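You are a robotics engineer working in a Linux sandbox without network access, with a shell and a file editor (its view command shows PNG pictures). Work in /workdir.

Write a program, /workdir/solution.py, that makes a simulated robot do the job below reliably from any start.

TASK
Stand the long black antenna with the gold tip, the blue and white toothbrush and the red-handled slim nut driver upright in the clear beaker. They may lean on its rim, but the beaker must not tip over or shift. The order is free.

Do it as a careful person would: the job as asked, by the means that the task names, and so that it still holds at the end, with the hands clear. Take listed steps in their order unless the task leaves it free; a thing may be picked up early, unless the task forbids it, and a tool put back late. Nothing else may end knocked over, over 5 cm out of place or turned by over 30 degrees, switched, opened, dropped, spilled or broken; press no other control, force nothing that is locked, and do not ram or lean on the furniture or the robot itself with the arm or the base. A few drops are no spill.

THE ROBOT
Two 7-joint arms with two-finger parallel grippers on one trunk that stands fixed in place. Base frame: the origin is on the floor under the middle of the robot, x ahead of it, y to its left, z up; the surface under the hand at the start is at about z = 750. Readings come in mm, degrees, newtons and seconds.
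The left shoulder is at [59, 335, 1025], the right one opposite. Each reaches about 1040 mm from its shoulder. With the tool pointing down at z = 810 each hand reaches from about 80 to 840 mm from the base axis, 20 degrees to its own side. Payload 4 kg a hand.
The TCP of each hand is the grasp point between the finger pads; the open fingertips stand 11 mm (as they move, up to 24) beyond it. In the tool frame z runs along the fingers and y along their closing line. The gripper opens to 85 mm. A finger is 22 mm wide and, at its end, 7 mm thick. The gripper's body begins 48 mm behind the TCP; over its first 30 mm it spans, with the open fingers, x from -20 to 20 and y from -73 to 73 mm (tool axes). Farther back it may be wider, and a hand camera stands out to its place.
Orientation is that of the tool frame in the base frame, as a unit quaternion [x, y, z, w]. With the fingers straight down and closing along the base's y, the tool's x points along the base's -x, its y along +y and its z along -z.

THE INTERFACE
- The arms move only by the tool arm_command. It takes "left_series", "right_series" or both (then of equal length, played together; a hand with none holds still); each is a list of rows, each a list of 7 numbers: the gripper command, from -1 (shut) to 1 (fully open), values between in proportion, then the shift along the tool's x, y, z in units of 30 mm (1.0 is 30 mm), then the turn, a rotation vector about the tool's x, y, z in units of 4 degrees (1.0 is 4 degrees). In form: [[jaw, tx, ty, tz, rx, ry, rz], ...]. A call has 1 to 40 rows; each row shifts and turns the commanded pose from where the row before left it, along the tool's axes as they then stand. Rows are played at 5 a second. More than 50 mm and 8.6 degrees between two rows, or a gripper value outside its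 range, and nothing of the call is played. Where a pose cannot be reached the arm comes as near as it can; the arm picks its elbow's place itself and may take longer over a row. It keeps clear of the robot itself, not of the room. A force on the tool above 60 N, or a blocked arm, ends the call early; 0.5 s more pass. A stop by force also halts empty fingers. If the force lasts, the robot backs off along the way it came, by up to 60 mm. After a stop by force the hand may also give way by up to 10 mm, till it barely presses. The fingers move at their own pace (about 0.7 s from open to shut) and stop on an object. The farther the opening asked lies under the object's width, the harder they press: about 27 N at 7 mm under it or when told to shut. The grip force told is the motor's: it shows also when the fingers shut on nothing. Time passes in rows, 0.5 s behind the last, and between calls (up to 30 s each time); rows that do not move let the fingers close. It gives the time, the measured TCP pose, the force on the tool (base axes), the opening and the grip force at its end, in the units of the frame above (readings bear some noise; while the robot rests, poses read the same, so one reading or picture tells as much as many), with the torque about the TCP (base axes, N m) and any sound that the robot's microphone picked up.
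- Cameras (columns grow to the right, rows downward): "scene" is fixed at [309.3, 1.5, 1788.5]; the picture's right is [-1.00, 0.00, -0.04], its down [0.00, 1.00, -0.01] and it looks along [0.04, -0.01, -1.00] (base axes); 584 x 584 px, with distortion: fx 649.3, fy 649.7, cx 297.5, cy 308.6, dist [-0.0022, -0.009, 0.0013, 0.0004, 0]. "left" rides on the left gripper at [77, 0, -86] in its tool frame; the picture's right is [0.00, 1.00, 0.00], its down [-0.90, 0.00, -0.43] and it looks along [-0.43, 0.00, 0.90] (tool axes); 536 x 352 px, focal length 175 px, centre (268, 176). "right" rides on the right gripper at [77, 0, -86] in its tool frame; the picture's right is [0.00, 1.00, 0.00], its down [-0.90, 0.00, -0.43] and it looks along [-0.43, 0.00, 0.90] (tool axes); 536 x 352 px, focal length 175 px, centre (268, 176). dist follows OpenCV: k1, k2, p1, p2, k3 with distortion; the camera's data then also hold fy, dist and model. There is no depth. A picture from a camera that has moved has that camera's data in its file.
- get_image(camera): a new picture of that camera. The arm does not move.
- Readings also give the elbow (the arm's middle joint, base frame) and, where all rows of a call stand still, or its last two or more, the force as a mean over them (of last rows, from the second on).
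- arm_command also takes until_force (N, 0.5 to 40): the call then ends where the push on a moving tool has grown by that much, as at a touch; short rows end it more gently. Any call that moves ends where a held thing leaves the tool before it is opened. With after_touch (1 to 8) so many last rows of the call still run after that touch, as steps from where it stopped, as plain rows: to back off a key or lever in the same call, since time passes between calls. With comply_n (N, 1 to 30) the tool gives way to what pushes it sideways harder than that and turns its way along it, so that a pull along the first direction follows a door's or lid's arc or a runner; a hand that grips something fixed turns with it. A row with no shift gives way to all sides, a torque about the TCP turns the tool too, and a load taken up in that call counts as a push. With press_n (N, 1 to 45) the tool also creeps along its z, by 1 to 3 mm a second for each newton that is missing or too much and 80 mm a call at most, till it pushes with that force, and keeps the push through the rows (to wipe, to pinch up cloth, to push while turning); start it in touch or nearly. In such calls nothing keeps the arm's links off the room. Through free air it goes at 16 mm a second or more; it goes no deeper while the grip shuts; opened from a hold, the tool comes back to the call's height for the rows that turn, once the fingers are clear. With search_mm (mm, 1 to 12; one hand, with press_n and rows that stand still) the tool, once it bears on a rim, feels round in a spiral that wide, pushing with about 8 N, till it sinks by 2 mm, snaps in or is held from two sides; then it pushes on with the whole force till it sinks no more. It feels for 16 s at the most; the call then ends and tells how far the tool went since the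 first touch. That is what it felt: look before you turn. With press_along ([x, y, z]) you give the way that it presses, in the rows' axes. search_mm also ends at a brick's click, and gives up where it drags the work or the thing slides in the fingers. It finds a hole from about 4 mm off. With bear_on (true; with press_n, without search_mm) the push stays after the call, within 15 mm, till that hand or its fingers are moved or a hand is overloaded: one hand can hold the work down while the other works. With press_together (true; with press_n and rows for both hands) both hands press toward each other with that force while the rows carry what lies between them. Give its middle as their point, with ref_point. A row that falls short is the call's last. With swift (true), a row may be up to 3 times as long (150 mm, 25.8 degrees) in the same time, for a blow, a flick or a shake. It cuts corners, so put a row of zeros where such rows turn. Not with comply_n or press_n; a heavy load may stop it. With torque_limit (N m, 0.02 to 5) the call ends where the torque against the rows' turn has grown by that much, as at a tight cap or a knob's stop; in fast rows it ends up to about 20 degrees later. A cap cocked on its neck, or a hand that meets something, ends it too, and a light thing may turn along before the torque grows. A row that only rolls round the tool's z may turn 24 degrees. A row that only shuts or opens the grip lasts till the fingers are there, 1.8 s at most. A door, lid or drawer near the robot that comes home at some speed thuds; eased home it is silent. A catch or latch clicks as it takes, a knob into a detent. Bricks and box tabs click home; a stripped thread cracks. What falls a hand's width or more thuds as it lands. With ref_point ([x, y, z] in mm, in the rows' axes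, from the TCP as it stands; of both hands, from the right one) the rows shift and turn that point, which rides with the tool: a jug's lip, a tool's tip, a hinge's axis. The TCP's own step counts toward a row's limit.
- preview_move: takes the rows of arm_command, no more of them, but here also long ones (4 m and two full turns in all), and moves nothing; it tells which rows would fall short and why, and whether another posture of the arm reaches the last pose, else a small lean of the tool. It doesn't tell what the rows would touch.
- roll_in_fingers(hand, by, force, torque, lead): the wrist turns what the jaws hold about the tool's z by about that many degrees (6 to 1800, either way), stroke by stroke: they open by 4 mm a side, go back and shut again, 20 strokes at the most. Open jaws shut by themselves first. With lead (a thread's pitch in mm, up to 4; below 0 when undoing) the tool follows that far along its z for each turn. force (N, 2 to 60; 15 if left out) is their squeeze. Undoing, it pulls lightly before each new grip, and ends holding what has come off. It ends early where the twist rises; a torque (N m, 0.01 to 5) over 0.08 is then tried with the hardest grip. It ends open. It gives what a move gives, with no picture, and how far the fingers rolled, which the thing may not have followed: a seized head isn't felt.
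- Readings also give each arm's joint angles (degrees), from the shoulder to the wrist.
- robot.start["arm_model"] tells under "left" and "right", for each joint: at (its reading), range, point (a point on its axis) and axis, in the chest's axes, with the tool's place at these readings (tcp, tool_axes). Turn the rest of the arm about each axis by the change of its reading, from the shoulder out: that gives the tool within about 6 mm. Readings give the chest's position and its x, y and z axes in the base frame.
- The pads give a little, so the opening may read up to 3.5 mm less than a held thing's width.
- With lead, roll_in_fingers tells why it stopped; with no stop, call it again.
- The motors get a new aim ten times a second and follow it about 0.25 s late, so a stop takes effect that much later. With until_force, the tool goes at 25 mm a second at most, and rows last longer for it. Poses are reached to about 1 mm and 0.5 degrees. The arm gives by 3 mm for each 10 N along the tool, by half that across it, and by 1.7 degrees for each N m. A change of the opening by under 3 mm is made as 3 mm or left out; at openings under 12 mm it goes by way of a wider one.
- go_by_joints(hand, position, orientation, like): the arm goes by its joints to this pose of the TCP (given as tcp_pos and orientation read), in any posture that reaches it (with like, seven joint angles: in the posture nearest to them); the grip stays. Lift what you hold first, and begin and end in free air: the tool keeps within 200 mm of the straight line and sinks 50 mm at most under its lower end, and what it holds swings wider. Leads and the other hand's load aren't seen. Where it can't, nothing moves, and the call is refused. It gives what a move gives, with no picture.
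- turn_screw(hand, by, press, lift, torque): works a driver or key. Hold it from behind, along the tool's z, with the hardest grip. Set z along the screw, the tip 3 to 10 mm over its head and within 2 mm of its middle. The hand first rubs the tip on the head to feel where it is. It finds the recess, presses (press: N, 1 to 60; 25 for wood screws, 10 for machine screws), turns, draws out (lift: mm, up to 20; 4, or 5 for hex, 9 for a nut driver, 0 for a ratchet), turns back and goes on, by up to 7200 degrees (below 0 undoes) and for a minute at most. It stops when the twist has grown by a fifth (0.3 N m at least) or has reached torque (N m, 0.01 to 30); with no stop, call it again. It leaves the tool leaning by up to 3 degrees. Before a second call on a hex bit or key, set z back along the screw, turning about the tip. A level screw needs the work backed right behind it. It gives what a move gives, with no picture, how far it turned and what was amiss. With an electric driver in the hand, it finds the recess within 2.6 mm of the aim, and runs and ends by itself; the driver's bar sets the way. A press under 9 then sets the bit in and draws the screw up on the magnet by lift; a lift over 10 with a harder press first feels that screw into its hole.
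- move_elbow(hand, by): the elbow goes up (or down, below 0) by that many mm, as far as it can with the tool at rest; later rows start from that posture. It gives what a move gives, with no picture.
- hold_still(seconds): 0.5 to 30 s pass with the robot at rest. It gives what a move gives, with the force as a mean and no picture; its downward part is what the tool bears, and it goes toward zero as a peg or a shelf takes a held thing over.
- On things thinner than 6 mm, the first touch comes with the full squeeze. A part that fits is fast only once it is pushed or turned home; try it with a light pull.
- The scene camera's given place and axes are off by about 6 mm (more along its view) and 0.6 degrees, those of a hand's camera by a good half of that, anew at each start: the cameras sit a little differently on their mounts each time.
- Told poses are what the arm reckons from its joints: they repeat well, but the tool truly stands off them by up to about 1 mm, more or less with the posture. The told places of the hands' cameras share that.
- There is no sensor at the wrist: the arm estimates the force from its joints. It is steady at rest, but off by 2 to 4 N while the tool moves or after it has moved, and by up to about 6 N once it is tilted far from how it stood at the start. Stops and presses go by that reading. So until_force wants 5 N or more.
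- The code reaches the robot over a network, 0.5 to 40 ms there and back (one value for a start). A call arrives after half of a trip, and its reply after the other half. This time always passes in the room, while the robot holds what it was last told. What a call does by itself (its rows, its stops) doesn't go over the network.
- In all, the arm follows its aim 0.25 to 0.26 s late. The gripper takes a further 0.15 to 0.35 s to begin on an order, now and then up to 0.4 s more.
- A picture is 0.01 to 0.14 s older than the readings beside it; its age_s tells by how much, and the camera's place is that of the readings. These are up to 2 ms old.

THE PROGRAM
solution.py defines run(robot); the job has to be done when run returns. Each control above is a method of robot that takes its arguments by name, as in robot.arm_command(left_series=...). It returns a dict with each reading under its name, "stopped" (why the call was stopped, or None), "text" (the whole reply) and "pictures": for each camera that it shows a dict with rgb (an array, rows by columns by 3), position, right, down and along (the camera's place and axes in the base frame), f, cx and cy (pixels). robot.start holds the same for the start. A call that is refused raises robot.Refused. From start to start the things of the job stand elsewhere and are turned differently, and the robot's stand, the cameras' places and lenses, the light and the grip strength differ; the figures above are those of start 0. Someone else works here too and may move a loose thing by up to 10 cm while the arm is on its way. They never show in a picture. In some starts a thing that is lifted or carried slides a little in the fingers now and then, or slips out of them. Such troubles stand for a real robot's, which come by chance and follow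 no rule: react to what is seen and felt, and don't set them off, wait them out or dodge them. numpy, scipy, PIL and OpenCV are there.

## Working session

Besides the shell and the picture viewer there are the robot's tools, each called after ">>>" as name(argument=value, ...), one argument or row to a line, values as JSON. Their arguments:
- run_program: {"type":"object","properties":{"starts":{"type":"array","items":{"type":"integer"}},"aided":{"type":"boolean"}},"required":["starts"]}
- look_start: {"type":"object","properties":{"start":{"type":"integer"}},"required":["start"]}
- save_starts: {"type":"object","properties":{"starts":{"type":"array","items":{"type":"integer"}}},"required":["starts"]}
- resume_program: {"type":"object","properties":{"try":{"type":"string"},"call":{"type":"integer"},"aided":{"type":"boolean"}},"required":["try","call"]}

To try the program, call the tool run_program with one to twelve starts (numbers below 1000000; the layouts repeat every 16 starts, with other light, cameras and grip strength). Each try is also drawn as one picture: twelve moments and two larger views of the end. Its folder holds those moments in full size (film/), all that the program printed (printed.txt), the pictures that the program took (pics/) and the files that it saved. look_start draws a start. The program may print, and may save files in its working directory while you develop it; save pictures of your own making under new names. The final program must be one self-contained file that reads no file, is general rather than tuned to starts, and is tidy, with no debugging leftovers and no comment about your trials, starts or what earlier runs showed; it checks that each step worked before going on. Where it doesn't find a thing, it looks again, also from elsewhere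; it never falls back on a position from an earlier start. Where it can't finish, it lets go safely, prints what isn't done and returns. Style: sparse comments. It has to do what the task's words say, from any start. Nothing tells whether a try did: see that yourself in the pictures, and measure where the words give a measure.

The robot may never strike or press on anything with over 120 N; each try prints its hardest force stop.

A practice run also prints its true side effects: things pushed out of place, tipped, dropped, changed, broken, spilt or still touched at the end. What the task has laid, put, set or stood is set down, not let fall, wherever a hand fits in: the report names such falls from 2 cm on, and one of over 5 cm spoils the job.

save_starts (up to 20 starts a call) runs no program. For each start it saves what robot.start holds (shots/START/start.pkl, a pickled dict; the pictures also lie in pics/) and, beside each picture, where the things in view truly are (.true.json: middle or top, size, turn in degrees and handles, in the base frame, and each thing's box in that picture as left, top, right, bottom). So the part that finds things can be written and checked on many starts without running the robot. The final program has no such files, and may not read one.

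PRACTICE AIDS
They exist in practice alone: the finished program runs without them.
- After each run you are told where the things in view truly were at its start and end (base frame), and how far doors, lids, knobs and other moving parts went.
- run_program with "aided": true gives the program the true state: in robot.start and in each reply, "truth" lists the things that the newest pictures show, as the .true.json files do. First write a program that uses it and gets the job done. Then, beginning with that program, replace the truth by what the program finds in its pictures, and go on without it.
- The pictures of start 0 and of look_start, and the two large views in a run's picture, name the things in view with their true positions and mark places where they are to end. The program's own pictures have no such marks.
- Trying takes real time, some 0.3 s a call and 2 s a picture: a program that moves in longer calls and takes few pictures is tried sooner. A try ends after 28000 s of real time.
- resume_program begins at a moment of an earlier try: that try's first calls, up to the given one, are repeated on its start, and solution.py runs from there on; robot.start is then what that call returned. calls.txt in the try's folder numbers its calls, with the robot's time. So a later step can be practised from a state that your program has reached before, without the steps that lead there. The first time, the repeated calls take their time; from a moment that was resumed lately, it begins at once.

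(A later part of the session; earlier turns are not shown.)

View /tmp/m.png

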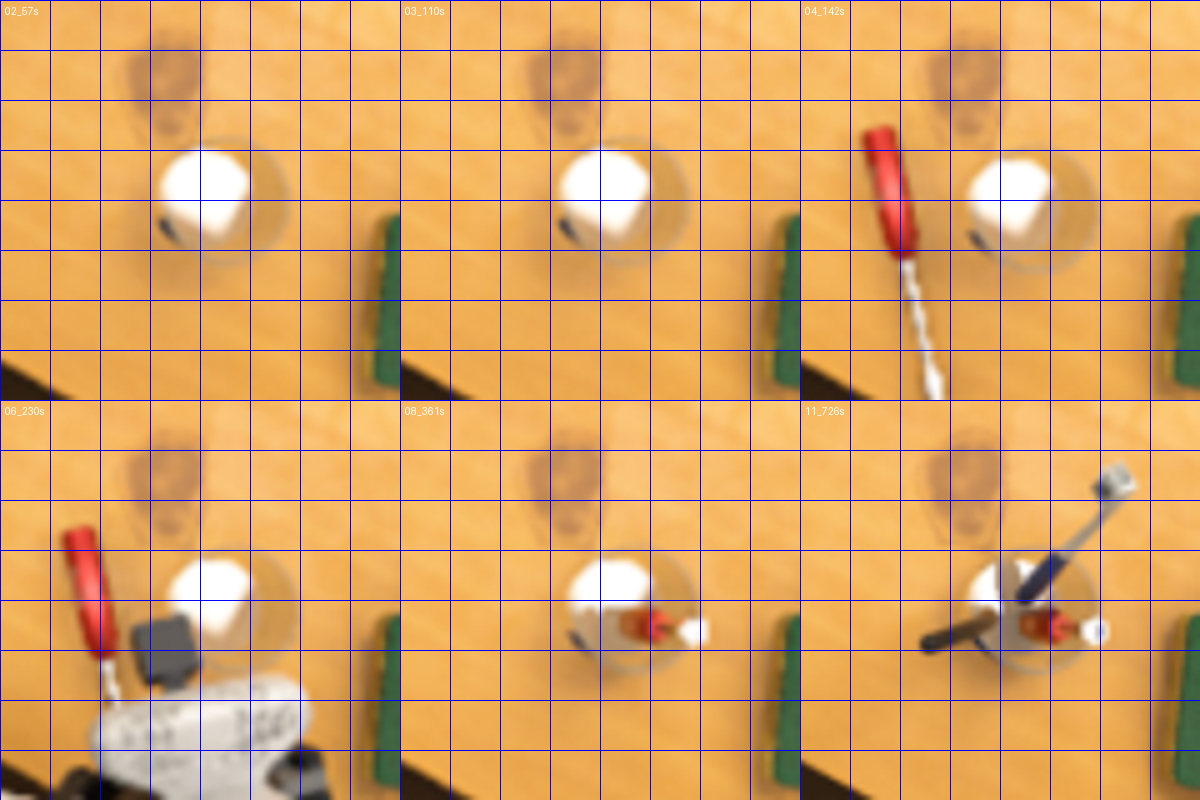

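View /workdir/runs/046_start408/film.png

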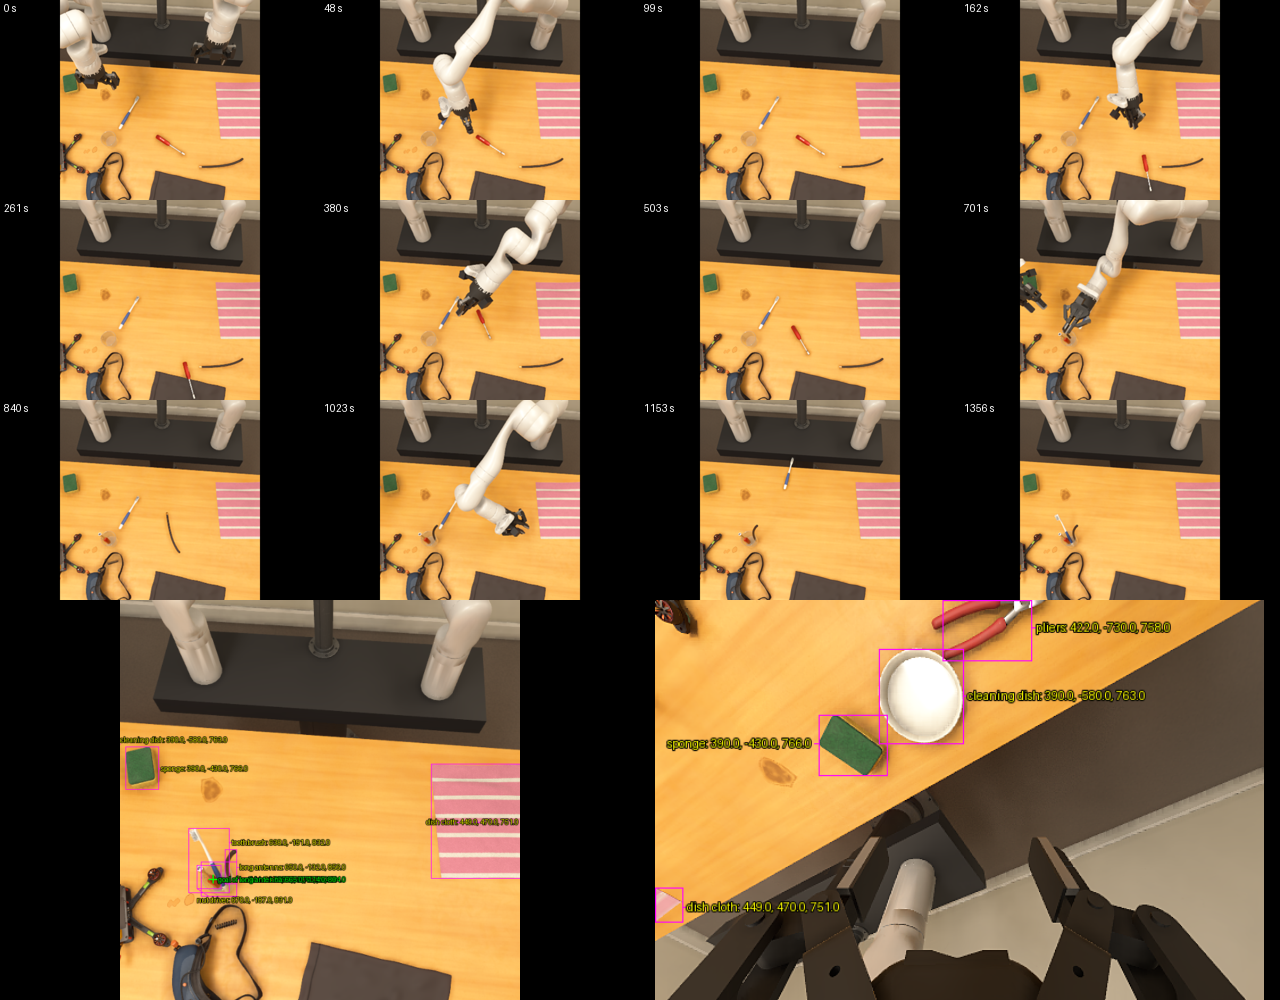

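View /workdir/runs/046_start409/film.png

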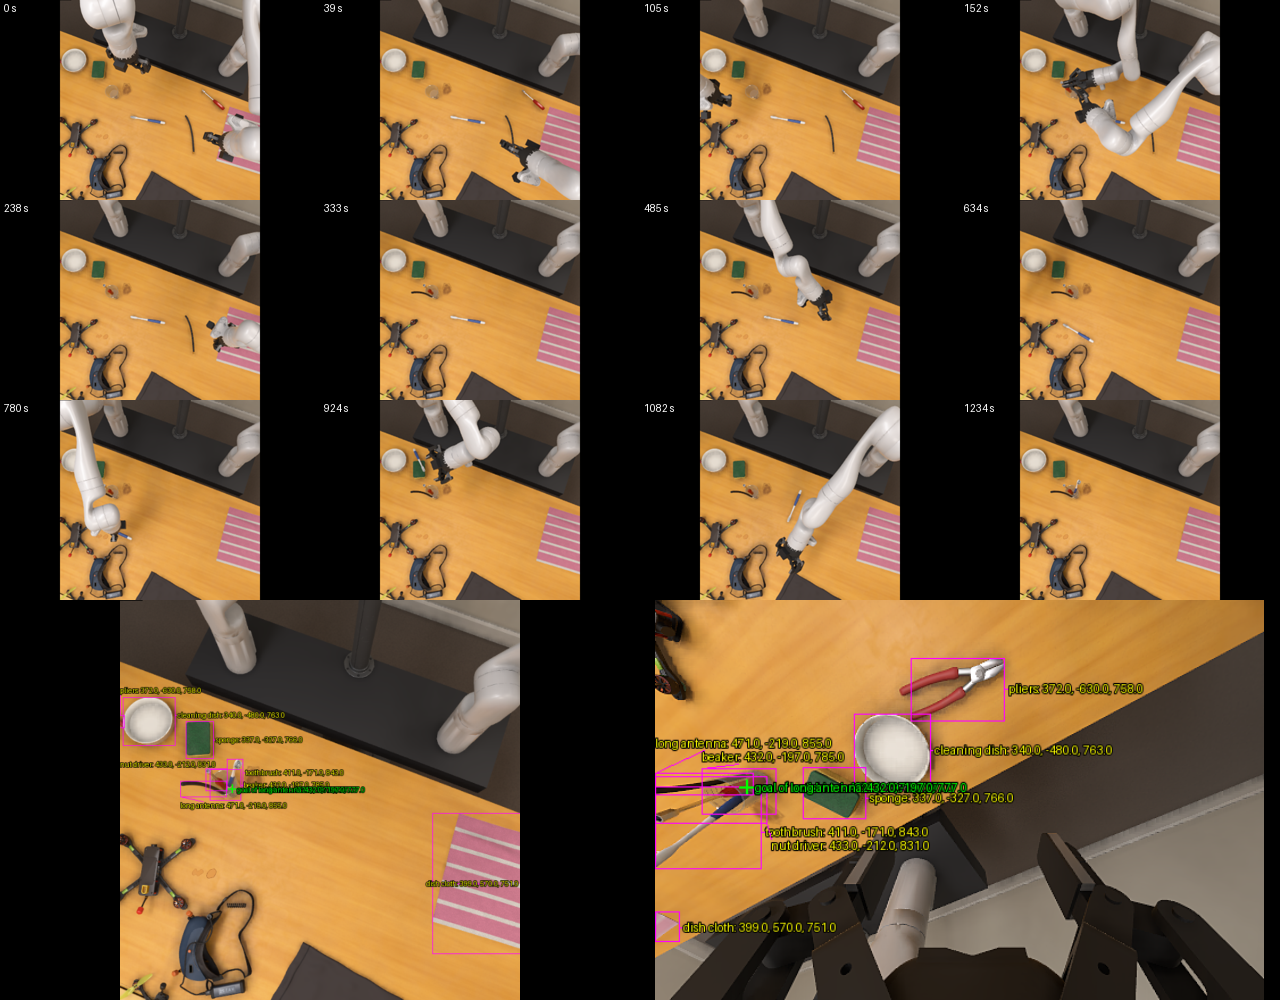

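>>> run_program(
  starts=[410,411,412,413,414,415,416,417,418,419],
)

```text
start 410: the program ran to its end; ended at 502 s after 221 calls; force stops 0; side effects: none; picture: runs/047_start410/film.png
truly, at the start (base frame, mm): toothbrush middle [529.0, 109.0, 758.0], turned 83.0 degrees; beaker middle [421.0, -62.0, 785.0], turned 50.0 degrees; nut driver middle [396.0, 260.0, 759.0], turned -95.0 degrees; long antenna middle [306.0, 175.0, 755.0], turned -84.0 degrees; dish cloth middle [399.0, 520.0, 751.0], its own corners [[534.0, 681.0, 751.0], [240.0, 654.0, 752.0], [262.0, 361.0, 751.0], [560.0, 383.0, 752.0]], 100% lying open
truly, at the end (base frame, mm): toothbrush middle [454.0, -65.0, 843.0], turned -8.0 degrees; beaker middle [421.0, -62.0, 785.0], turned 50.0 degrees; nut driver middle [413.0, -49.0, 831.0], turned 157.0 degrees; long antenna middle [387.0, -93.0, 854.0], turned 55.0 degrees; cleaning dish middle [340.0, -530.0, 763.0], turned 180.0 degrees; pliers middle [372.0, -680.0, 758.0], turned -100.0 degrees; dish cloth middle [399.0, 520.0, 751.0], its own corners [[534.0, 681.0, 751.0], [240.0, 654.0, 752.0], [262.0, 361.0, 751.0], [560.0, 383.0, 752.0]], 100% lying open; sponge middle [340.0, -380.0, 766.0]
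truly, parts that move: third head strap link turns from -60 (shut) to 60 (open) degrees: -0 at the start, -0 to -0 on the way, -0 at the end; second head strap link turns from -60 (shut) to 60 (open) degrees: -0 at the start, -0 to -0 on the way, -0 at the end; fourth head strap link turns from -60 (shut) to 60 (open) degrees: -0 at the start, -0 to -0 on the way, -0 at the end; front right bare motor turns from 0 (shut) to 360 (open) degrees: -0 at the start, -0 to -0 on the way, -0 at the end; first head strap link turns from -60 (shut) to 60 (open) degrees: -0 at the start, -0 to -0 on the way, -0 at the end; fifth head strap link turns from -60 (shut) to 60 (open) degrees: -0 at the start, -0 to -0 on the way, -0 at the end; sixth head strap link turns from -60 (shut) to 60 (open) degrees: -0 at the start, -0 to -0 on the way, -0 at the end; seventh head strap link turns from -60 (shut) to 60 (open) degrees: -0 at the start, -0 to -0 on the way, -0 at the end
All three stand in the beaker.

start 411: the program ran to its end; ended at 505 s after 212 calls; force stops 0; side effects: none; picture: runs/047_start411/film.png
truly, at the start (base frame, mm): toothbrush middle [317.0, 36.0, 758.0], turned 92.0 degrees; beaker middle [517.0, -248.0, 785.0], turned 3.0 degrees; nut driver middle [446.0, 210.0, 759.0], turned -121.0 degrees; long antenna middle [511.0, -2.0, 755.0], turned -132.0 degrees; sponge middle [390.0, -430.0, 766.0]; front right bare motor middle [662.0, -334.0, 771.0], turned to -0.0 degrees (shut 0.0, open 360.0); third head strap link middle [720.0, -140.0, 762.0], turned to -0.0 degrees (shut -60.0, open 60.0); second head strap link middle [733.0, -169.0, 762.0], turned to -0.0 degrees (shut -60.0, open 60.0); fourth head strap link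 middle [741.0, -114.0, 762.0], turned to -0.0 degrees (shut -60.0, open 60.0); first head strap link middle [759.0, -184.0, 762.0], turned to -0.0 degrees (shut -60.0, open 60.0)
truly, at the end (base frame, mm): toothbrush middle [486.0, -233.0, 840.0], turned 167.0 degrees; beaker middle [517.0, -248.0, 785.0], turned 3.0 degrees; nut driver middle [523.0, -260.0, 831.0], turned 15.0 degrees; long antenna middle [562.0, -244.0, 854.0], turned 177.0 degrees; cleaning dish middle [390.0, -580.0, 763.0], turned 180.0 degrees; sponge middle [390.0, -430.0, 766.0]; pliers middle [422.0, -730.0, 758.0], turned -100.0 degrees; dish cloth middle [449.0, 470.0, 751.0], its own corners [[584.0, 631.0, 751.0], [290.0, 604.0, 752.0], [312.0, 311.0, 751.0], [610.0, 333.0, 752.0]], 100% lying open
truly, parts that move: front right bare motor turns from 0 (shut) to 360 (open) degrees: -0 at the start, -0 to -0 on the way, -0 at the end; third head strap link turns from -60 (shut) to 60 (open) degrees: -0 at the start, -0 to -0 on the way, -0 at the end; second head strap link turns from -60 (shut) to 60 (open) degrees: -0 at the start, -0 to -0 on the way, -0 at the end; fourth head strap link turns from -60 (shut) to 60 (open) degrees: -0 at the start, -0 to -0 on the way, -0 at the end; first head strap link turns from -60 (shut) to 60 (open) degrees: -0 at the start, -0 to -0 on the way, -0 at the end; rear right bare motor turns from 0 (shut) to 360 (open) degrees: -0 at the start, -0 to -0 on the way, -0 at the end; front left bare motor turns from 0 (shut) to 360 (open) degrees: 0 at the start, 0 to 0 on the way, 0 at the end; fifth head strap link turns from -60 (shut) to 60 (open) degrees: -0 at the start, -0 to -0 on the way, -0 at the end
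All three stand in the beaker.

start 412: the program ran to its end; ended at 567 s after 246 calls; force stops 0; side effects: none; picture: runs/047_start412/film.png
truly, at the start (base frame, mm): toothbrush middle [538.0, -105.0, 758.0], turned 123.0 degrees; beaker middle [388.0, -222.0, 785.0], turned 117.0 degrees; nut driver middle [257.0, 188.0, 759.0], turned -26.0 degrees; long antenna middle [622.0, 144.0, 755.0], turned -27.0 degrees; front right bare motor middle [612.0, -284.0, 771.0], turned to -0.0 degrees (shut 0.0, open 360.0); sponge middle [340.0, -380.0, 766.0]; third head strap link middle [670.0, -90.0, 762.0], turned to -0.0 degrees (shut -60.0, open 60.0); second head strap link middle [683.0, -119.0, 762.0], turned to -0.0 degrees (shut -60.0, open 60.0)
truly, at the end (base frame, mm): toothbrush middle [362.0, -196.0, 838.0], turned 142.0 degrees; beaker middle [388.0, -222.0, 785.0], turned 116.0 degrees; nut driver middle [389.0, -237.0, 831.0], turned 63.0 degrees; long antenna middle [433.0, -214.0, 855.0], turned -159.0 degrees; cleaning dish middle [340.0, -530.0, 763.0], turned 180.0 degrees; pliers middle [372.0, -680.0, 758.0], turned -100.0 degrees; dish cloth middle [399.0, 520.0, 751.0], its own corners [[534.0, 681.0, 751.0], [240.0, 654.0, 752.0], [262.0, 361.0, 751.0], [560.0, 383.0, 752.0]], 100% lying open; sponge middle [340.0, -380.0, 766.0]
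truly, parts that move: front right bare motor turns from 0 (shut) to 360 (open) degrees: -0 at the start, -0 to -0 on the way, -0 at the end; third head strap link turns from -60 (shut) to 60 (open) degrees: -0 at the start, -0 to -0 on the way, -0 at the end; second head strap link turns from -60 (shut) to 60 (open) degrees: -0 at the start, -0 to -0 on the way, -0 at the end; first head strap link turns from -60 (shut) to 60 (open) degrees: -0 at the start, -0 to -0 on the way, -0 at the end; fourth head strap link turns from -60 (shut) to 60 (open) degrees: -0 at the start, -0 to -0 on the way, -0 at the end; rear right bare motor turns from 0 (shut) to 360 (open) degrees: -0 at the start, -0 to -0 on the way, -0 at the end; fifth head strap link turns from -60 (shut) to 60 (open) degrees: -0 at the start, -0 to -0 on the way, -0 at the end; front left bare motor turns from 0 (shut) to 360 (open) degrees: 0 at the start, 0 to 0 on the way, 0 at the end
All three stand in the beaker.

start 413: the program ran to its end; ended at 587 s after 262 calls; force stops 0; side effects: none; picture: runs/047_start413/film.png
truly, at the start (base frame, mm): toothbrush middle [588.0, 42.0, 758.0], turned -180.0 degrees; beaker middle [362.0, 16.0, 785.0], turned 74.0 degrees; nut driver middle [375.0, 313.0, 759.0], turned -175.0 degrees; long antenna middle [586.0, 256.0, 755.0], turned -143.0 degrees; front right bare motor middle [612.0, -234.0, 771.0], turned to -0.0 degrees (shut 0.0, open 360.0); third head strap link middle [670.0, -40.0, 762.0], turned to -0.0 degrees (shut -60.0, open 60.0); second head strap link middle [683.0, -69.0, 762.0], turned to -0.0 degrees (shut -60.0, open 60.0); fourth head strap link middle [691.0, -14.0, 762.0], turned to -0.0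 degrees (shut -60.0, open 60.0); first head strap link middle [709.0, -84.0, 762.0], turned to -0.0 degrees (shut -60.0, open 60.0); spiral cable wrap middle [708.0, -52.0, 756.0], turned 112.0 degrees; sponge middle [340.0, -330.0, 766.0]; fifth head strap link middle [726.0, -7.0, 762.0], turned to -0.0 degrees (shut -60.0, open 60.0); dish cloth middle [399.0, 570.0, 751.0], its own corners [[534.0, 731.0, 751.0], [240.0, 704.0, 752.0], [262.0, 411.0, 751.0], [560.0, 433.0, 752.0]], 100% lying open; rear right bare motor middle [754.0, -188.0, 771.0], turned to -0.0 degrees (shut 0.0, open 360.0); sixth head strap link middle [758.0, -12.0, 762.0], turned to -0.0 degrees (shut -60.0, open 60.0)
truly, at the end (base frame, mm): toothbrush middle [332.0, 37.0, 841.0], turned 147.0 degrees; beaker middle [362.0, 16.0, 785.0], turned 74.0 degrees; nut driver middle [363.0, 1.0, 831.0], turned -68.0 degrees; long antenna middle [407.0, 23.0, 855.0], turned -173.0 degrees; pliers middle [372.0, -630.0, 758.0], turned -100.0 degrees; cleaning dish middle [340.0, -480.0, 763.0], turned 180.0 degrees; dish cloth middle [399.0, 570.0, 751.0], its own corners [[534.0, 731.0, 751.0], [240.0, 704.0, 752.0], [262.0, 411.0, 751.0], [560.0, 433.0, 752.0]], 100% lying open; sponge middle [340.0, -330.0, 766.0]
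truly, parts that move: front right bare motor turns from 0 (shut) to 360 (open) degrees: -0 at the start, -0 to -0 on the way, -0 at the end; third head strap link turns from -60 (shut) to 60 (open) degrees: -0 at the start, -0 to -0 on the way, -0 at the end; second head strap link turns from -60 (shut) to 60 (open) degrees: -0 at the start, -0 to -0 on the way, -0 at the end; fourth head strap link turns from -60 (shut) to 60 (open) degrees: -0 at the start, -0 to -0 on the way, -0 at the end; first head strap link turns from -60 (shut) to 60 (open) degrees: -0 at the start, -0 to -0 on the way, -0 at the end; fifth head strap link turns from -60 (shut) to 60 (open) degrees: -0 at the start, -0 to -0 on the way, -0 at the end; rear right bare motor turns from 0 (shut) to 360 (open) degrees: -0 at the start, -0 to -0 on the way, -0 at the end; sixth head strap link turns from -60 (shut) to 60 (open) degrees: -0 at the start, -0 to -0 on the way, -0 at the end
All three stand in the beaker.

start 414: the program ran to its end; ended at 1335 s after 572 calls; force stops 0; side effects: none; picture: runs/047_start414/film.png
truly, at the start (base frame, mm): toothbrush middle [435.0, -207.0, 758.0], turned 64.0 degrees; beaker middle [281.0, -243.0, 785.0], turned 23.0 degrees; nut driver middle [618.0, 43.0, 759.0], turned -145.0 degrees; long antenna middle [358.0, 29.0, 755.0], turned 10.0 degrees; sponge middle [340.0, -380.0, 766.0]; front right bare motor middle [612.0, -284.0, 771.0], turned to -0.0 degrees (shut 0.0, open 360.0); fourth head strap link middle [691.0, -64.0, 762.0], turned to -0.0 degrees (shut -60.0, open 60.0); third head strap link middle [670.0, -90.0, 762.0], turned to -0.0 degrees (shut -60.0, open 60.0)
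truly, at the end (base frame, mm): toothbrush middle [260.0, -219.0, 844.0], turned 133.0 degrees; beaker middle [281.0, -243.0, 785.0], turned 23.0 degrees; nut driver middle [277.0, -258.0, 831.0], turned -79.0 degrees; long antenna middle [324.0, -255.0, 855.0], turned -179.0 degrees; cleaning dish middle [340.0, -530.0, 763.0], turned 180.0 degrees; pliers middle [372.0, -680.0, 758.0], turned -100.0 degrees; dish cloth middle [399.0, 520.0, 751.0], its own corners [[534.0, 681.0, 751.0], [240.0, 654.0, 752.0], [262.0, 361.0, 751.0], [560.0, 383.0, 752.0]], 100% lying open; sponge middle [340.0, -380.0, 766.0]; lid middle [440.0, -900.0, 893.0], turned 150.0 degrees; alcohol bottle middle [440.0, -900.0, 824.0], turned 150.0 degrees
truly, parts that move: front right bare motor turns from 0 (shut) to 360 (open) degrees: -0 at the start, -0 to -0 on the way, -0 at the end; fourth head strap link turns from -60 (shut) to 60 (open) degrees: -0 at the start, -0 to 1 on the way, 0.9 at the end; third head strap link turns from -60 (shut) to 60 (open) degrees: -0 at the start, -0 to 2.4 on the way, 2.2 at the end; second head strap link turns from -60 (shut) to 60 (open) degrees: -0 at the start, -0.7 to -0 on the way, -0.7 at the end; first head strap link turns from -60 (shut) to 60 (open) degrees: -0 at the start, -3.7 to -0 on the way, -3.5 at the end; front left bare motor turns from 0 (shut) to 360 (open) degrees: 0 at the start, 0 to 0 on the way, 0 at the end; rear right bare motor turns from 0 (shut) to 360 (open) degrees: -0 at the start, -0 to -0 on the way, -0 at the end; fifth head strap link turns from -60 (shut) to 60 (open) degrees: -0 at the start, -0.6 to -0 on the way, -0.6 at the end
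Setback: the nut driver is not in the fingers
Setback: the antenna is not in the fingers
Setback: the toothbrush is not in the fingers
Setback: the toothbrush is not in the fingers
Setback: no way into the beaker for the toothbrush
Setback: the toothbrush is not in the fingers
Setback: the toothbrush is not in the fingers
All three stand in the beaker.

start 415: the program ran to its end; ended at 602 s after 258 calls; force stops 0; side effects: none; picture: runs/047_start415/film.png
truly, at the start (base frame, mm): toothbrush middle [486.0, -168.0, 758.0], turned -106.0 degrees; beaker middle [308.0, -47.0, 785.0], turned 121.0 degrees; nut driver middle [368.0, 93.0, 759.0], turned -94.0 degrees; long antenna middle [586.0, 119.0, 755.0], turned -117.0 degrees; sponge middle [340.0, -180.0, 766.0]; front left bare motor middle [663.0, -242.0, 771.0], turned to 0.0 degrees (shut 0.0, open 360.0); front right bare motor middle [612.0, -84.0, 771.0], turned to -0.0 degrees (shut 0.0, open 360.0); cleaning dish middle [340.0, -330.0, 763.0], turned 180.0 degrees; bare quadcopter middle [716.0, -138.0, 780.0], turned -162.0 degrees; third head strap link middle [670.0, 110.0, 762.0], turned to -0.0 degrees (shut -60.0, open 60.0); pliers middle [372.0, -480.0, 758.0], turned -100.0 degrees; fourth head strap link middle [691.0, 136.0, 762.0], turned to -0.0 degrees (shut -60.0, open 60.0); second head strap link middle [683.0, 81.0, 762.0], turned to -0.0 degrees (shut -60.0, open 60.0); spiral cable wrap middle [708.0, 98.0, 756.0], turned 112.0 degrees; first head strap link middle [709.0, 66.0, 762.0], turned to -0.0 degrees (shut -60.0, open 60.0); rear left bare motor middle [806.0, -196.0, 771.0], turned to 0.0 degrees (shut 0.0, open 360.0)
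truly, at the end (base frame, mm): toothbrush middle [290.0, -15.0, 840.0], turned 122.0 degrees; beaker middle [308.0, -47.0, 785.0], turned 121.0 degrees; nut driver middle [303.0, -60.0, 831.0], turned 112.0 degrees; long antenna middle [354.0, -55.0, 854.0], turned 170.0 degrees; alcohol bottle middle [440.0, -700.0, 824.0], turned 150.0 degrees; pliers middle [372.0, -480.0, 758.0], turned -100.0 degrees; dish cloth middle [399.0, 720.0, 751.0], its own corners [[534.0, 881.0, 751.0], [240.0, 854.0, 752.0], [262.0, 561.0, 751.0], [560.0, 583.0, 752.0]], 100% lying open; cleaning dish middle [340.0, -330.0, 763.0], turned 180.0 degrees; third right small parts cabinet drawer middle [354.0, -955.0, 852.0], slid to 0.0 (shut 0.0, open 125.0)
truly, parts that move: front left bare motor turns from 0 (shut) to 360 (open) degrees: 0 at the start, 0 to 0 on the way, 0 at the end; front right bare motor turns from 0 (shut) to 360 (open) degrees: -0 at the start, -0 to -0 on the way, -0 at the end; third head strap link turns from -60 (shut) to 60 (open) degrees: -0 at the start, -0 to -0 on the way, -0 at the end; fourth head strap link turns from -60 (shut) to 60 (open) degrees: -0 at the start, -0 to -0 on the way, -0 at the end; second head strap link turns from -60 (shut) to 60 (open) degrees: -0 at the start, -0 to -0 on the way, -0 at the end; first head strap link turns from -60 (shut) to 60 (open) degrees: -0 at the start, -0 to -0 on the way, -0 at the end; rear left bare motor turns from 0 (shut) to 360 (open) degrees: 0 at the start, 0 to 0 on the way, 0 at the end; fifth head strap link turns from -60 (shut) to 60 (open) degrees: -0 at the start, -0 to -0 on the way, -0 at the end
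All three stand in the beaker.

start 416: the program ran to its end; ended at 600 s after 256 calls; force stops 0; side effects: none; picture: runs/047_start416/film.png
truly, at the start (base frame, mm): toothbrush middle [336.0, 83.0, 758.0], turned -79.0 degrees; beaker middle [333.0, -63.0, 785.0], turned 81.0 degrees; nut driver middle [517.0, -124.0, 759.0], turned -83.0 degrees; long antenna middle [619.0, 91.0, 755.0], turned 97.0 degrees; front right bare motor middle [612.0, -284.0, 771.0], turned to -0.0 degrees (shut 0.0, open 360.0); third head strap link middle [670.0, -90.0, 762.0], turned to -0.0 degrees (shut -60.0, open 60.0); second head strap link middle [683.0, -119.0, 762.0], turned to -0.0 degrees (shut -60.0, open 60.0); sponge middle [340.0, -380.0, 766.0]; fourth head strap link middle [691.0, -64.0, 762.0], turned to -0.0 degrees (shut -60.0, open 60.0); first head strap link middle [709.0, -134.0, 762.0], turned to -0.0 degrees (shut -60.0, open 60.0); spiral cable wrap middle [708.0, -102.0, 756.0], turned 112.0 degrees; fifth head strap link middle [726.0, -57.0, 762.0], turned to -0.0 degrees (shut -60.0, open 60.0); rear right bare motor middle [754.0, -238.0, 771.0], turned to -0.0 degrees (shut 0.0, open 360.0); sixth head strap link middle [758.0, -62.0, 762.0], turned to -0.0 degrees (shut -60.0, open 60.0)
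truly, at the end (base frame, mm): toothbrush middle [312.0, -41.0, 846.0], turned 136.0 degrees; beaker middle [333.0, -63.0, 785.0], turned 81.0 degrees; nut driver middle [329.0, -77.0, 831.0], turned -76.0 degrees; long antenna middle [378.0, -72.0, 855.0], turned 172.0 degrees; cleaning dish middle [340.0, -530.0, 763.0], turned 180.0 degrees; pliers middle [372.0, -680.0, 758.0], turned -100.0 degrees; dish cloth middle [399.0, 520.0, 751.0], its own corners [[534.0, 681.0, 751.0], [240.0, 654.0, 752.0], [262.0, 361.0, 751.0], [560.0, 383.0, 752.0]], 100% lying open; sponge middle [340.0, -380.0, 766.0]
truly, parts that move: front right bare motor turns from 0 (shut) to 360 (open) degrees: -0 at the start, -0 to -0 on the way, -0 at the end; third head strap link turns from -60 (shut) to 60 (open) degrees: -0 at the start, -0 to -0 on the way, -0 at the end; second head strap link turns from -60 (shut) to 60 (open) degrees: -0 at the start, -0 to -0 on the way, -0 at the end; fourth head strap link turns from -60 (shut) to 60 (open) degrees: -0 at the start, -0 to -0 on the way, -0 at the end; first head strap link turns from -60 (shut) to 60 (open) degrees: -0 at the start, -0 to -0 on the way, -0 at the end; fifth head strap link turns from -60 (shut) to 60 (open) degrees: -0 at the start, -0 to -0 on the way, -0 at the end; rear right bare motor turns from 0 (shut) to 360 (open) degrees: -0 at the start, -0 to -0 on the way, -0 at the end; sixth head strap link turns from -60 (shut) to 60 (open) degrees: -0 at the start, -0 to -0 on the way, -0 at the end
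All three stand in the beaker.

start 417: the program ran to its end; ended at 602 s after 264 calls; force stops 0; side effects: none; picture: runs/047_start417/film.png
truly, at the start (base frame, mm): toothbrush middle [503.0, -220.0, 758.0], turned -121.0 degrees; beaker middle [413.0, -16.0, 785.0], turned 115.0 degrees; nut driver middle [673.0, 69.0, 759.0], turned 97.0 degrees; long antenna middle [471.0, 284.0, 755.0], turned 9.0 degrees; front right bare motor middle [612.0, -284.0, 771.0], turned to -0.0 degrees (shut 0.0, open 360.0); second head strap link middle [683.0, -119.0, 762.0], turned to -0.0 degrees (shut -60.0, open 60.0); third head strap link middle [670.0, -90.0, 762.0], turned to -0.0 degrees (shut -60.0, open 60.0); first head strap link middle [709.0, -134.0, 762.0], turned to -0.0 degrees (shut -60.0, open 60.0); sponge middle [340.0, -380.0, 766.0]; fourth head strap link middle [691.0, -64.0, 762.0], turned to -0.0 degrees (shut -60.0, open 60.0); bare quadcopter middle [715.0, -338.0, 780.0], turned -162.0 degrees; spiral cable wrap middle [708.0, -102.0, 756.0], turned 112.0 degrees; rear right bare motor middle [754.0, -238.0, 771.0], turned to -0.0 degrees (shut 0.0, open 360.0); fifth head strap link middle [726.0, -57.0, 762.0], turned to -0.0 degrees (shut -60.0, open 60.0); front left bare motor middle [663.0, -442.0, 771.0], turned to 0.0 degrees (shut 0.0, open 360.0); sixth head strap link middle [758.0, -62.0, 762.0], turned to -0.0 degrees (shut -60.0, open 60.0)
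truly, at the end (base frame, mm): toothbrush middle [429.0, -47.0, 829.0], turned -72.0 degrees; beaker middle [412.0, -16.0, 785.0], turned 116.0 degrees; nut driver middle [404.0, -27.0, 831.0], turned -11.0 degrees; long antenna middle [456.0, -7.0, 856.0], turned -135.0 degrees; cleaning dish middle [340.0, -530.0, 763.0], turned 180.0 degrees; pliers middle [372.0, -680.0, 758.0], turned -100.0 degrees; dish cloth middle [399.0, 520.0, 751.0], its own corners [[534.0, 681.0, 751.0], [240.0, 654.0, 752.0], [262.0, 361.0, 751.0], [560.0, 383.0, 752.0]], 100% lying open; sponge middle [340.0, -380.0, 766.0]
truly, parts that move: front right bare motor turns from 0 (shut) to 360 (open) degrees: -0 at the start, -0 to -0 on the way, -0 at the end; second head strap link turns from -60 (shut) to 60 (open) degrees: -0 at the start, -0 to -0 on the way, -0 at the end; third head strap link turns from -60 (shut) to 60 (open) degrees: -0 at the start, -0 to -0 on the way, -0 at the end; first head strap link turns from -60 (shut) to 60 (open) degrees: -0 at the start, -0 to -0 on the way, -0 at the end; fourth head strap link turns from -60 (shut) to 60 (open) degrees: -0 at the start, -0 to -0 on the way, -0 at the end; rear right bare motor turns from 0 (shut) to 360 (open) degrees: -0 at the start, -0 to -0 on the way, -0 at the end; fifth head strap link turns from -60 (shut) to 60 (open) degrees: -0 at the start, -0 to -0 on the way, -0 at the end; front left bare motor turns from 0 (shut) to 360 (open) degrees: 0 at the start, 0 to 0 on the way, 0 at the end
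All three stand in the beaker.

start 418: the program ran to its end; ended at 1348 s after 594 calls; force stops 0; side effects: none; picture: runs/047_start418/film.png
truly, at the start (base frame, mm): toothbrush middle [402.0, 83.0, 758.0], turned 76.0 degrees; beaker middle [429.0, -93.0, 785.0], turned 153.0 degrees; nut driver middle [592.0, 25.0, 759.0], turned 64.0 degrees; long antenna middle [454.0, 268.0, 755.0], turned -161.0 degrees; front right bare motor middle [612.0, -284.0, 771.0], turned to -0.0 degrees (shut 0.0, open 360.0); third head strap link middle [670.0, -90.0, 762.0], turned to -0.0 degrees (shut -60.0, open 60.0); dish cloth middle [399.0, 520.0, 751.0], its own corners [[534.0, 681.0, 751.0], [240.0, 654.0, 752.0], [262.0, 361.0, 751.0], [560.0, 383.0, 752.0]], 100% lying open; sponge middle [340.0, -380.0, 766.0]; second head strap link middle [683.0, -119.0, 762.0], turned to -0.0 degrees (shut -60.0, open 60.0); fourth head strap link middle [691.0, -64.0, 762.0], turned to -0.0 degrees (shut -60.0, open 60.0); first head strap link middle [709.0, -134.0, 762.0], turned to -0.0 degrees (shut -60.0, open 60.0); spiral cable wrap middle [708.0, -102.0, 756.0], turned 112.0 degrees; fifth head strap link middle [726.0, -57.0, 762.0], turned to -0.0 degrees (shut -60.0, open 60.0); rear right bare motor middle [754.0, -238.0, 771.0], turned to -0.0 degrees (shut 0.0, open 360.0)
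truly, at the end (base frame, mm): toothbrush middle [450.0, -70.0, 843.0], turned 45.0 degrees; beaker middle [429.0, -93.0, 785.0], turned 153.0 degrees; nut driver middle [434.0, -106.0, 831.0], turned -54.0 degrees; long antenna middle [382.0, -98.0, 852.0], turned -12.0 degrees; cleaning dish middle [340.0, -530.0, 763.0], turned 180.0 degrees; pliers middle [372.0, -680.0, 758.0], turned -100.0 degrees; dish cloth middle [399.0, 520.0, 751.0], its own corners [[534.0, 681.0, 751.0], [240.0, 654.0, 752.0], [262.0, 361.0, 751.0], [560.0, 383.0, 752.0]], 100% lying open; sponge middle [340.0, -380.0, 766.0]
truly, parts that move: front right bare motor turns from 0 (shut) to 360 (open) degrees: -0 at the start, -0 to -0 on the way, -0 at the end; third head strap link turns from -60 (shut) to 60 (open) degrees: -0 at the start, -0 to -0 on the way, -0 at the end; second head strap link turns from -60 (shut) to 60 (open) degrees: -0 at the start, -0 to -0 on the way, -0 at the end; fourth head strap link turns from -60 (shut) to 60 (open) degrees: -0 at the start, -0 to -0 on the way, -0 at the end; first head strap link turns from -60 (shut) to 60 (open) degrees: -0 at the start, -0 to -0 on the way, -0 at the end; fifth head strap link turns from -60 (shut) to 60 (open) degrees: -0 at the start, -0 to -0 on the way, -0 at the end; rear right bare motor turns from 0 (shut) to 360 (open) degrees: -0 at the start, -0 to -0 on the way, -0 at the end; sixth head strap link turns from -60 (shut) to 60 (open) degrees: -0 at the start, -0 to -0 on the way, -0 at the end
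Setback: the antenna is not in the fingers
Setback: the toothbrush is not in the fingers
Setback: the toothbrush is not in the fingers
Setback: the toothbrush is not in the fingers
Setback: the toothbrush is not in the fingers
Setback: the toothbrush is not in the fingers
All three stand in the beaker.

start 419: the program ran to its end; ended at 987 s after 166 calls; force stops 0; side effects: none; picture: runs/047_start419/film.png
truly, at the start (base frame, mm): toothbrush middle [609.0, -67.0, 758.0], turned 129.0 degrees; beaker middle [513.0, -434.0, 785.0], turned -4.0 degrees; nut driver middle [259.0, 21.0, 759.0], turned -83.0 degrees; long antenna middle [373.0, -132.0, 755.0], turned -22.0 degrees; sponge middle [340.0, -380.0, 766.0]; front right bare motor middle [612.0, -284.0, 771.0], turned to -0.0 degrees (shut 0.0, open 360.0); cleaning dish middle [340.0, -530.0, 763.0], turned 180.0 degrees; front left bare motor middle [663.0, -442.0, 771.0], turned to 0.0 degrees (shut 0.0, open 360.0); bare quadcopter middle [715.0, -338.0, 780.0], turned -162.0 degrees
truly, at the end (base frame, mm): toothbrush middle [609.0, -67.0, 758.0], turned 129.0 degrees; beaker middle [513.0, -434.0, 785.0], turned -4.0 degrees; nut driver middle [523.0, -446.0, 831.0], turned 42.0 degrees; long antenna middle [528.0, -390.0, 854.0], turned -110.0 degrees; sponge middle [340.0, -380.0, 766.0]; cleaning dish middle [340.0, -530.0, 763.0], turned 180.0 degrees; front right bare motor middle [612.0, -284.0, 771.0], turned to -0.0 degrees (shut 0.0, open 360.0); bare quadcopter middle [715.0, -338.0, 780.0], turned -162.0 degrees; pliers middle [372.0, -680.0, 758.0], turned -100.0 degrees; second head strap link middle [683.0, -119.0, 762.0], turned to -0.0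 degrees (shut -60.0, open 60.0); first head strap link middle [709.0, -134.0, 762.0], turned to -0.0 degrees (shut -60.0, open 60.0); third head strap link middle [670.0, -90.0, 762.0], turned to -0.0 degrees (shut -60.0, open 60.0); spiral cable wrap middle [708.0, -102.0, 756.0], turned 112.0 degrees; fourth head strap link middle [691.0, -64.0, 762.0], turned to -0.0 degrees (shut -60.0, open 60.0); fifth head strap link middle [726.0, -57.0, 762.0], turned to -0.0 degrees (shut -60.0, open 60.0)
truly, parts that move: front right bare motor turns from 0 (shut) to 360 (open) degrees: -0 at the start, -0 to -0 on the way, -0 at the end; front left bare motor turns from 0 (shut) to 360 (open) degrees: 0 at the start, 0 to 0 on the way, 0 at the end; rear right bare motor turns from 0 (shut) to 360 (open) degrees: -0 at the start, -0 to -0 on the way, -0 at the end; rear left bare motor turns from 0 (shut) to 360 (open) degrees: 0 at the start, 0 to 0 on the way, 0 at the end; second head strap link turns from -60 (shut) to 60 (open) degrees: -0 at the start, -0 to -0 on the way, -0 at the end; first head strap link turns from -60 (shut) to 60 (open) degrees: -0 at the start, -0 to -0 on the way, -0 at the end; fifth head strap link turns from -60 (shut) to 60 (open) degrees: -0 at the start, -0 to -0 on the way, -0 at the end; fourth head strap link turns from -60 (shut) to 60 (open) degrees: -0 at the start, -0 to -0 on the way, -0 at the end
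Setback: no free way for the left arm
Setback: no free way for the left arm
Setback: no free way for the left arm
Setback: no free way for the left arm
Setback: no free way for the left arm
Setback: no free way for the left arm
Setback: no free way for the left arm
Setback: no free way for the left arm
Setback: no free way for the left arm
Setback: no free way for the left arm
Setback: no free way for the left arm
Setback: no free way for the left arm
Setback: no free way for the left arm
Setback: no free way for the left arm
Setback: no free way for the left arm
Setback: no free way for the left arm
Setback: no free way for the left arm
Setback: no free way for the left arm
Setback: no free way for the left arm
Setback: no free way for the left arm
Setback: no free way for the left arm
Setback: no free way for the left arm
Setback: no free way for the left arm
Setback: no free way for the left arm
Setback: no free way for the left arm
Setback: no free way for the left arm
Setback: no free way for the left arm
Setback: no free way for the left arm
Setback: no free way for the left arm
Setback: no free way for the left arm
Setback: no free way for the left arm
Setback: no free way for the left arm
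Setback: no free way for the left arm
Setback: no free way for the left arm
Setback: no free way for the left arm
Setback: no free way for the left arm
Not done, not seen standing in the beaker: toothbrush
```

```bash
cd /workdir && ls runs/047_start419 && tail -40 runs/047_start419/calls.txt && cat runs/047_start419/printed.txt | head -60 && wc -l dev/p*.py
```

```text
calls.txt
film
film.png
pics
printed.txt
solution.py
127 292.9 s arm_command
128 294.8 s arm_command
129 301.2 s arm_command
130 311.9 s go_by_joints
131 314.2 s go_by_joints
132 330.8 s go_by_joints
133 345.9 s go_by_joints
134 363.0 s go_by_joints
135 378.7 s go_by_joints
136 395.8 s go_by_joints
137 412.8 s go_by_joints
138 428.6 s go_by_joints
139 446.0 s go_by_joints
140 462.8 s go_by_joints
141 481.2 s go_by_joints
142 496.8 s go_by_joints
143 512.6 s go_by_joints
144 528.0 s go_by_joints
145 543.7 s go_by_joints
146 558.9 s go_by_joints
147 574.3 s go_by_joints
148 589.8 s go_by_joints
149 606.0 s go_by_joints
150 623.6 s go_by_joints
151 646.5 s go_by_joints
152 667.9 s go_by_joints
153 690.2 s go_by_joints
154 712.3 s go_by_joints
155 735.2 s go_by_joints
156 756.9 s go_by_joints
157 780.5 s go_by_joints
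158 804.6 s go_by_joints
159 827.7 s go_by_joints
160 851.0 s go_by_joints
161 874.1 s go_by_joints
162 897.0 s go_by_joints
163 919.8 s go_by_joints
164 941.9 s go_by_joints
165 965.1 s go_by_joints
166 987.4 s go_by_joints
Setback: no free way for the left arm
Setback: no free way for the left arm
Setback: no free way for the left arm
Setback: no free way for the left arm
Setback: no free way for the left arm
Setback: no free way for the left arm
Setback: no free way for the left arm
Setback: no free way for the left arm
Setback: no free way for the left arm
Setback: no free way for the left arm
Setback: no free way for the left arm
Setback: no free way for the left arm
Setback: no free way for the left arm
Setback: no free way for the left arm
Setback: no free way for the left arm
Setback: no free way for the left arm
Setback: no free way for the left arm
Setback: no free way for the left arm
Setback: no free way for the left arm
Setback: no free way for the left arm
Setback: no free way for the left arm
Setback: no free way for the left arm
Setback: no free way for the left arm
Setback: no free way for the left arm
Setback: no free way for the left arm
Setback: no free way for the left arm
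Setback: no free way for the left arm
Setback: no free way for the left arm
Setback: no free way for the left arm
Setback: no free way for the left arm
Setback: no free way for the left arm
Setback: no free way for the left arm
Setback: no free way for the left arm
Setback: no free way for the left arm
Setback: no free way for the left arm
Setback: no free way for the left arm
Not done, not seen standing in the beaker: toothbrush
  226 dev/p1_kin.py
  123 dev/p2_models.py
  409 dev/p3_vision.py
  223 dev/p4_motion.py
  358 dev/p5_plan.py
  510 dev/p6_job.py
 1849 total
```

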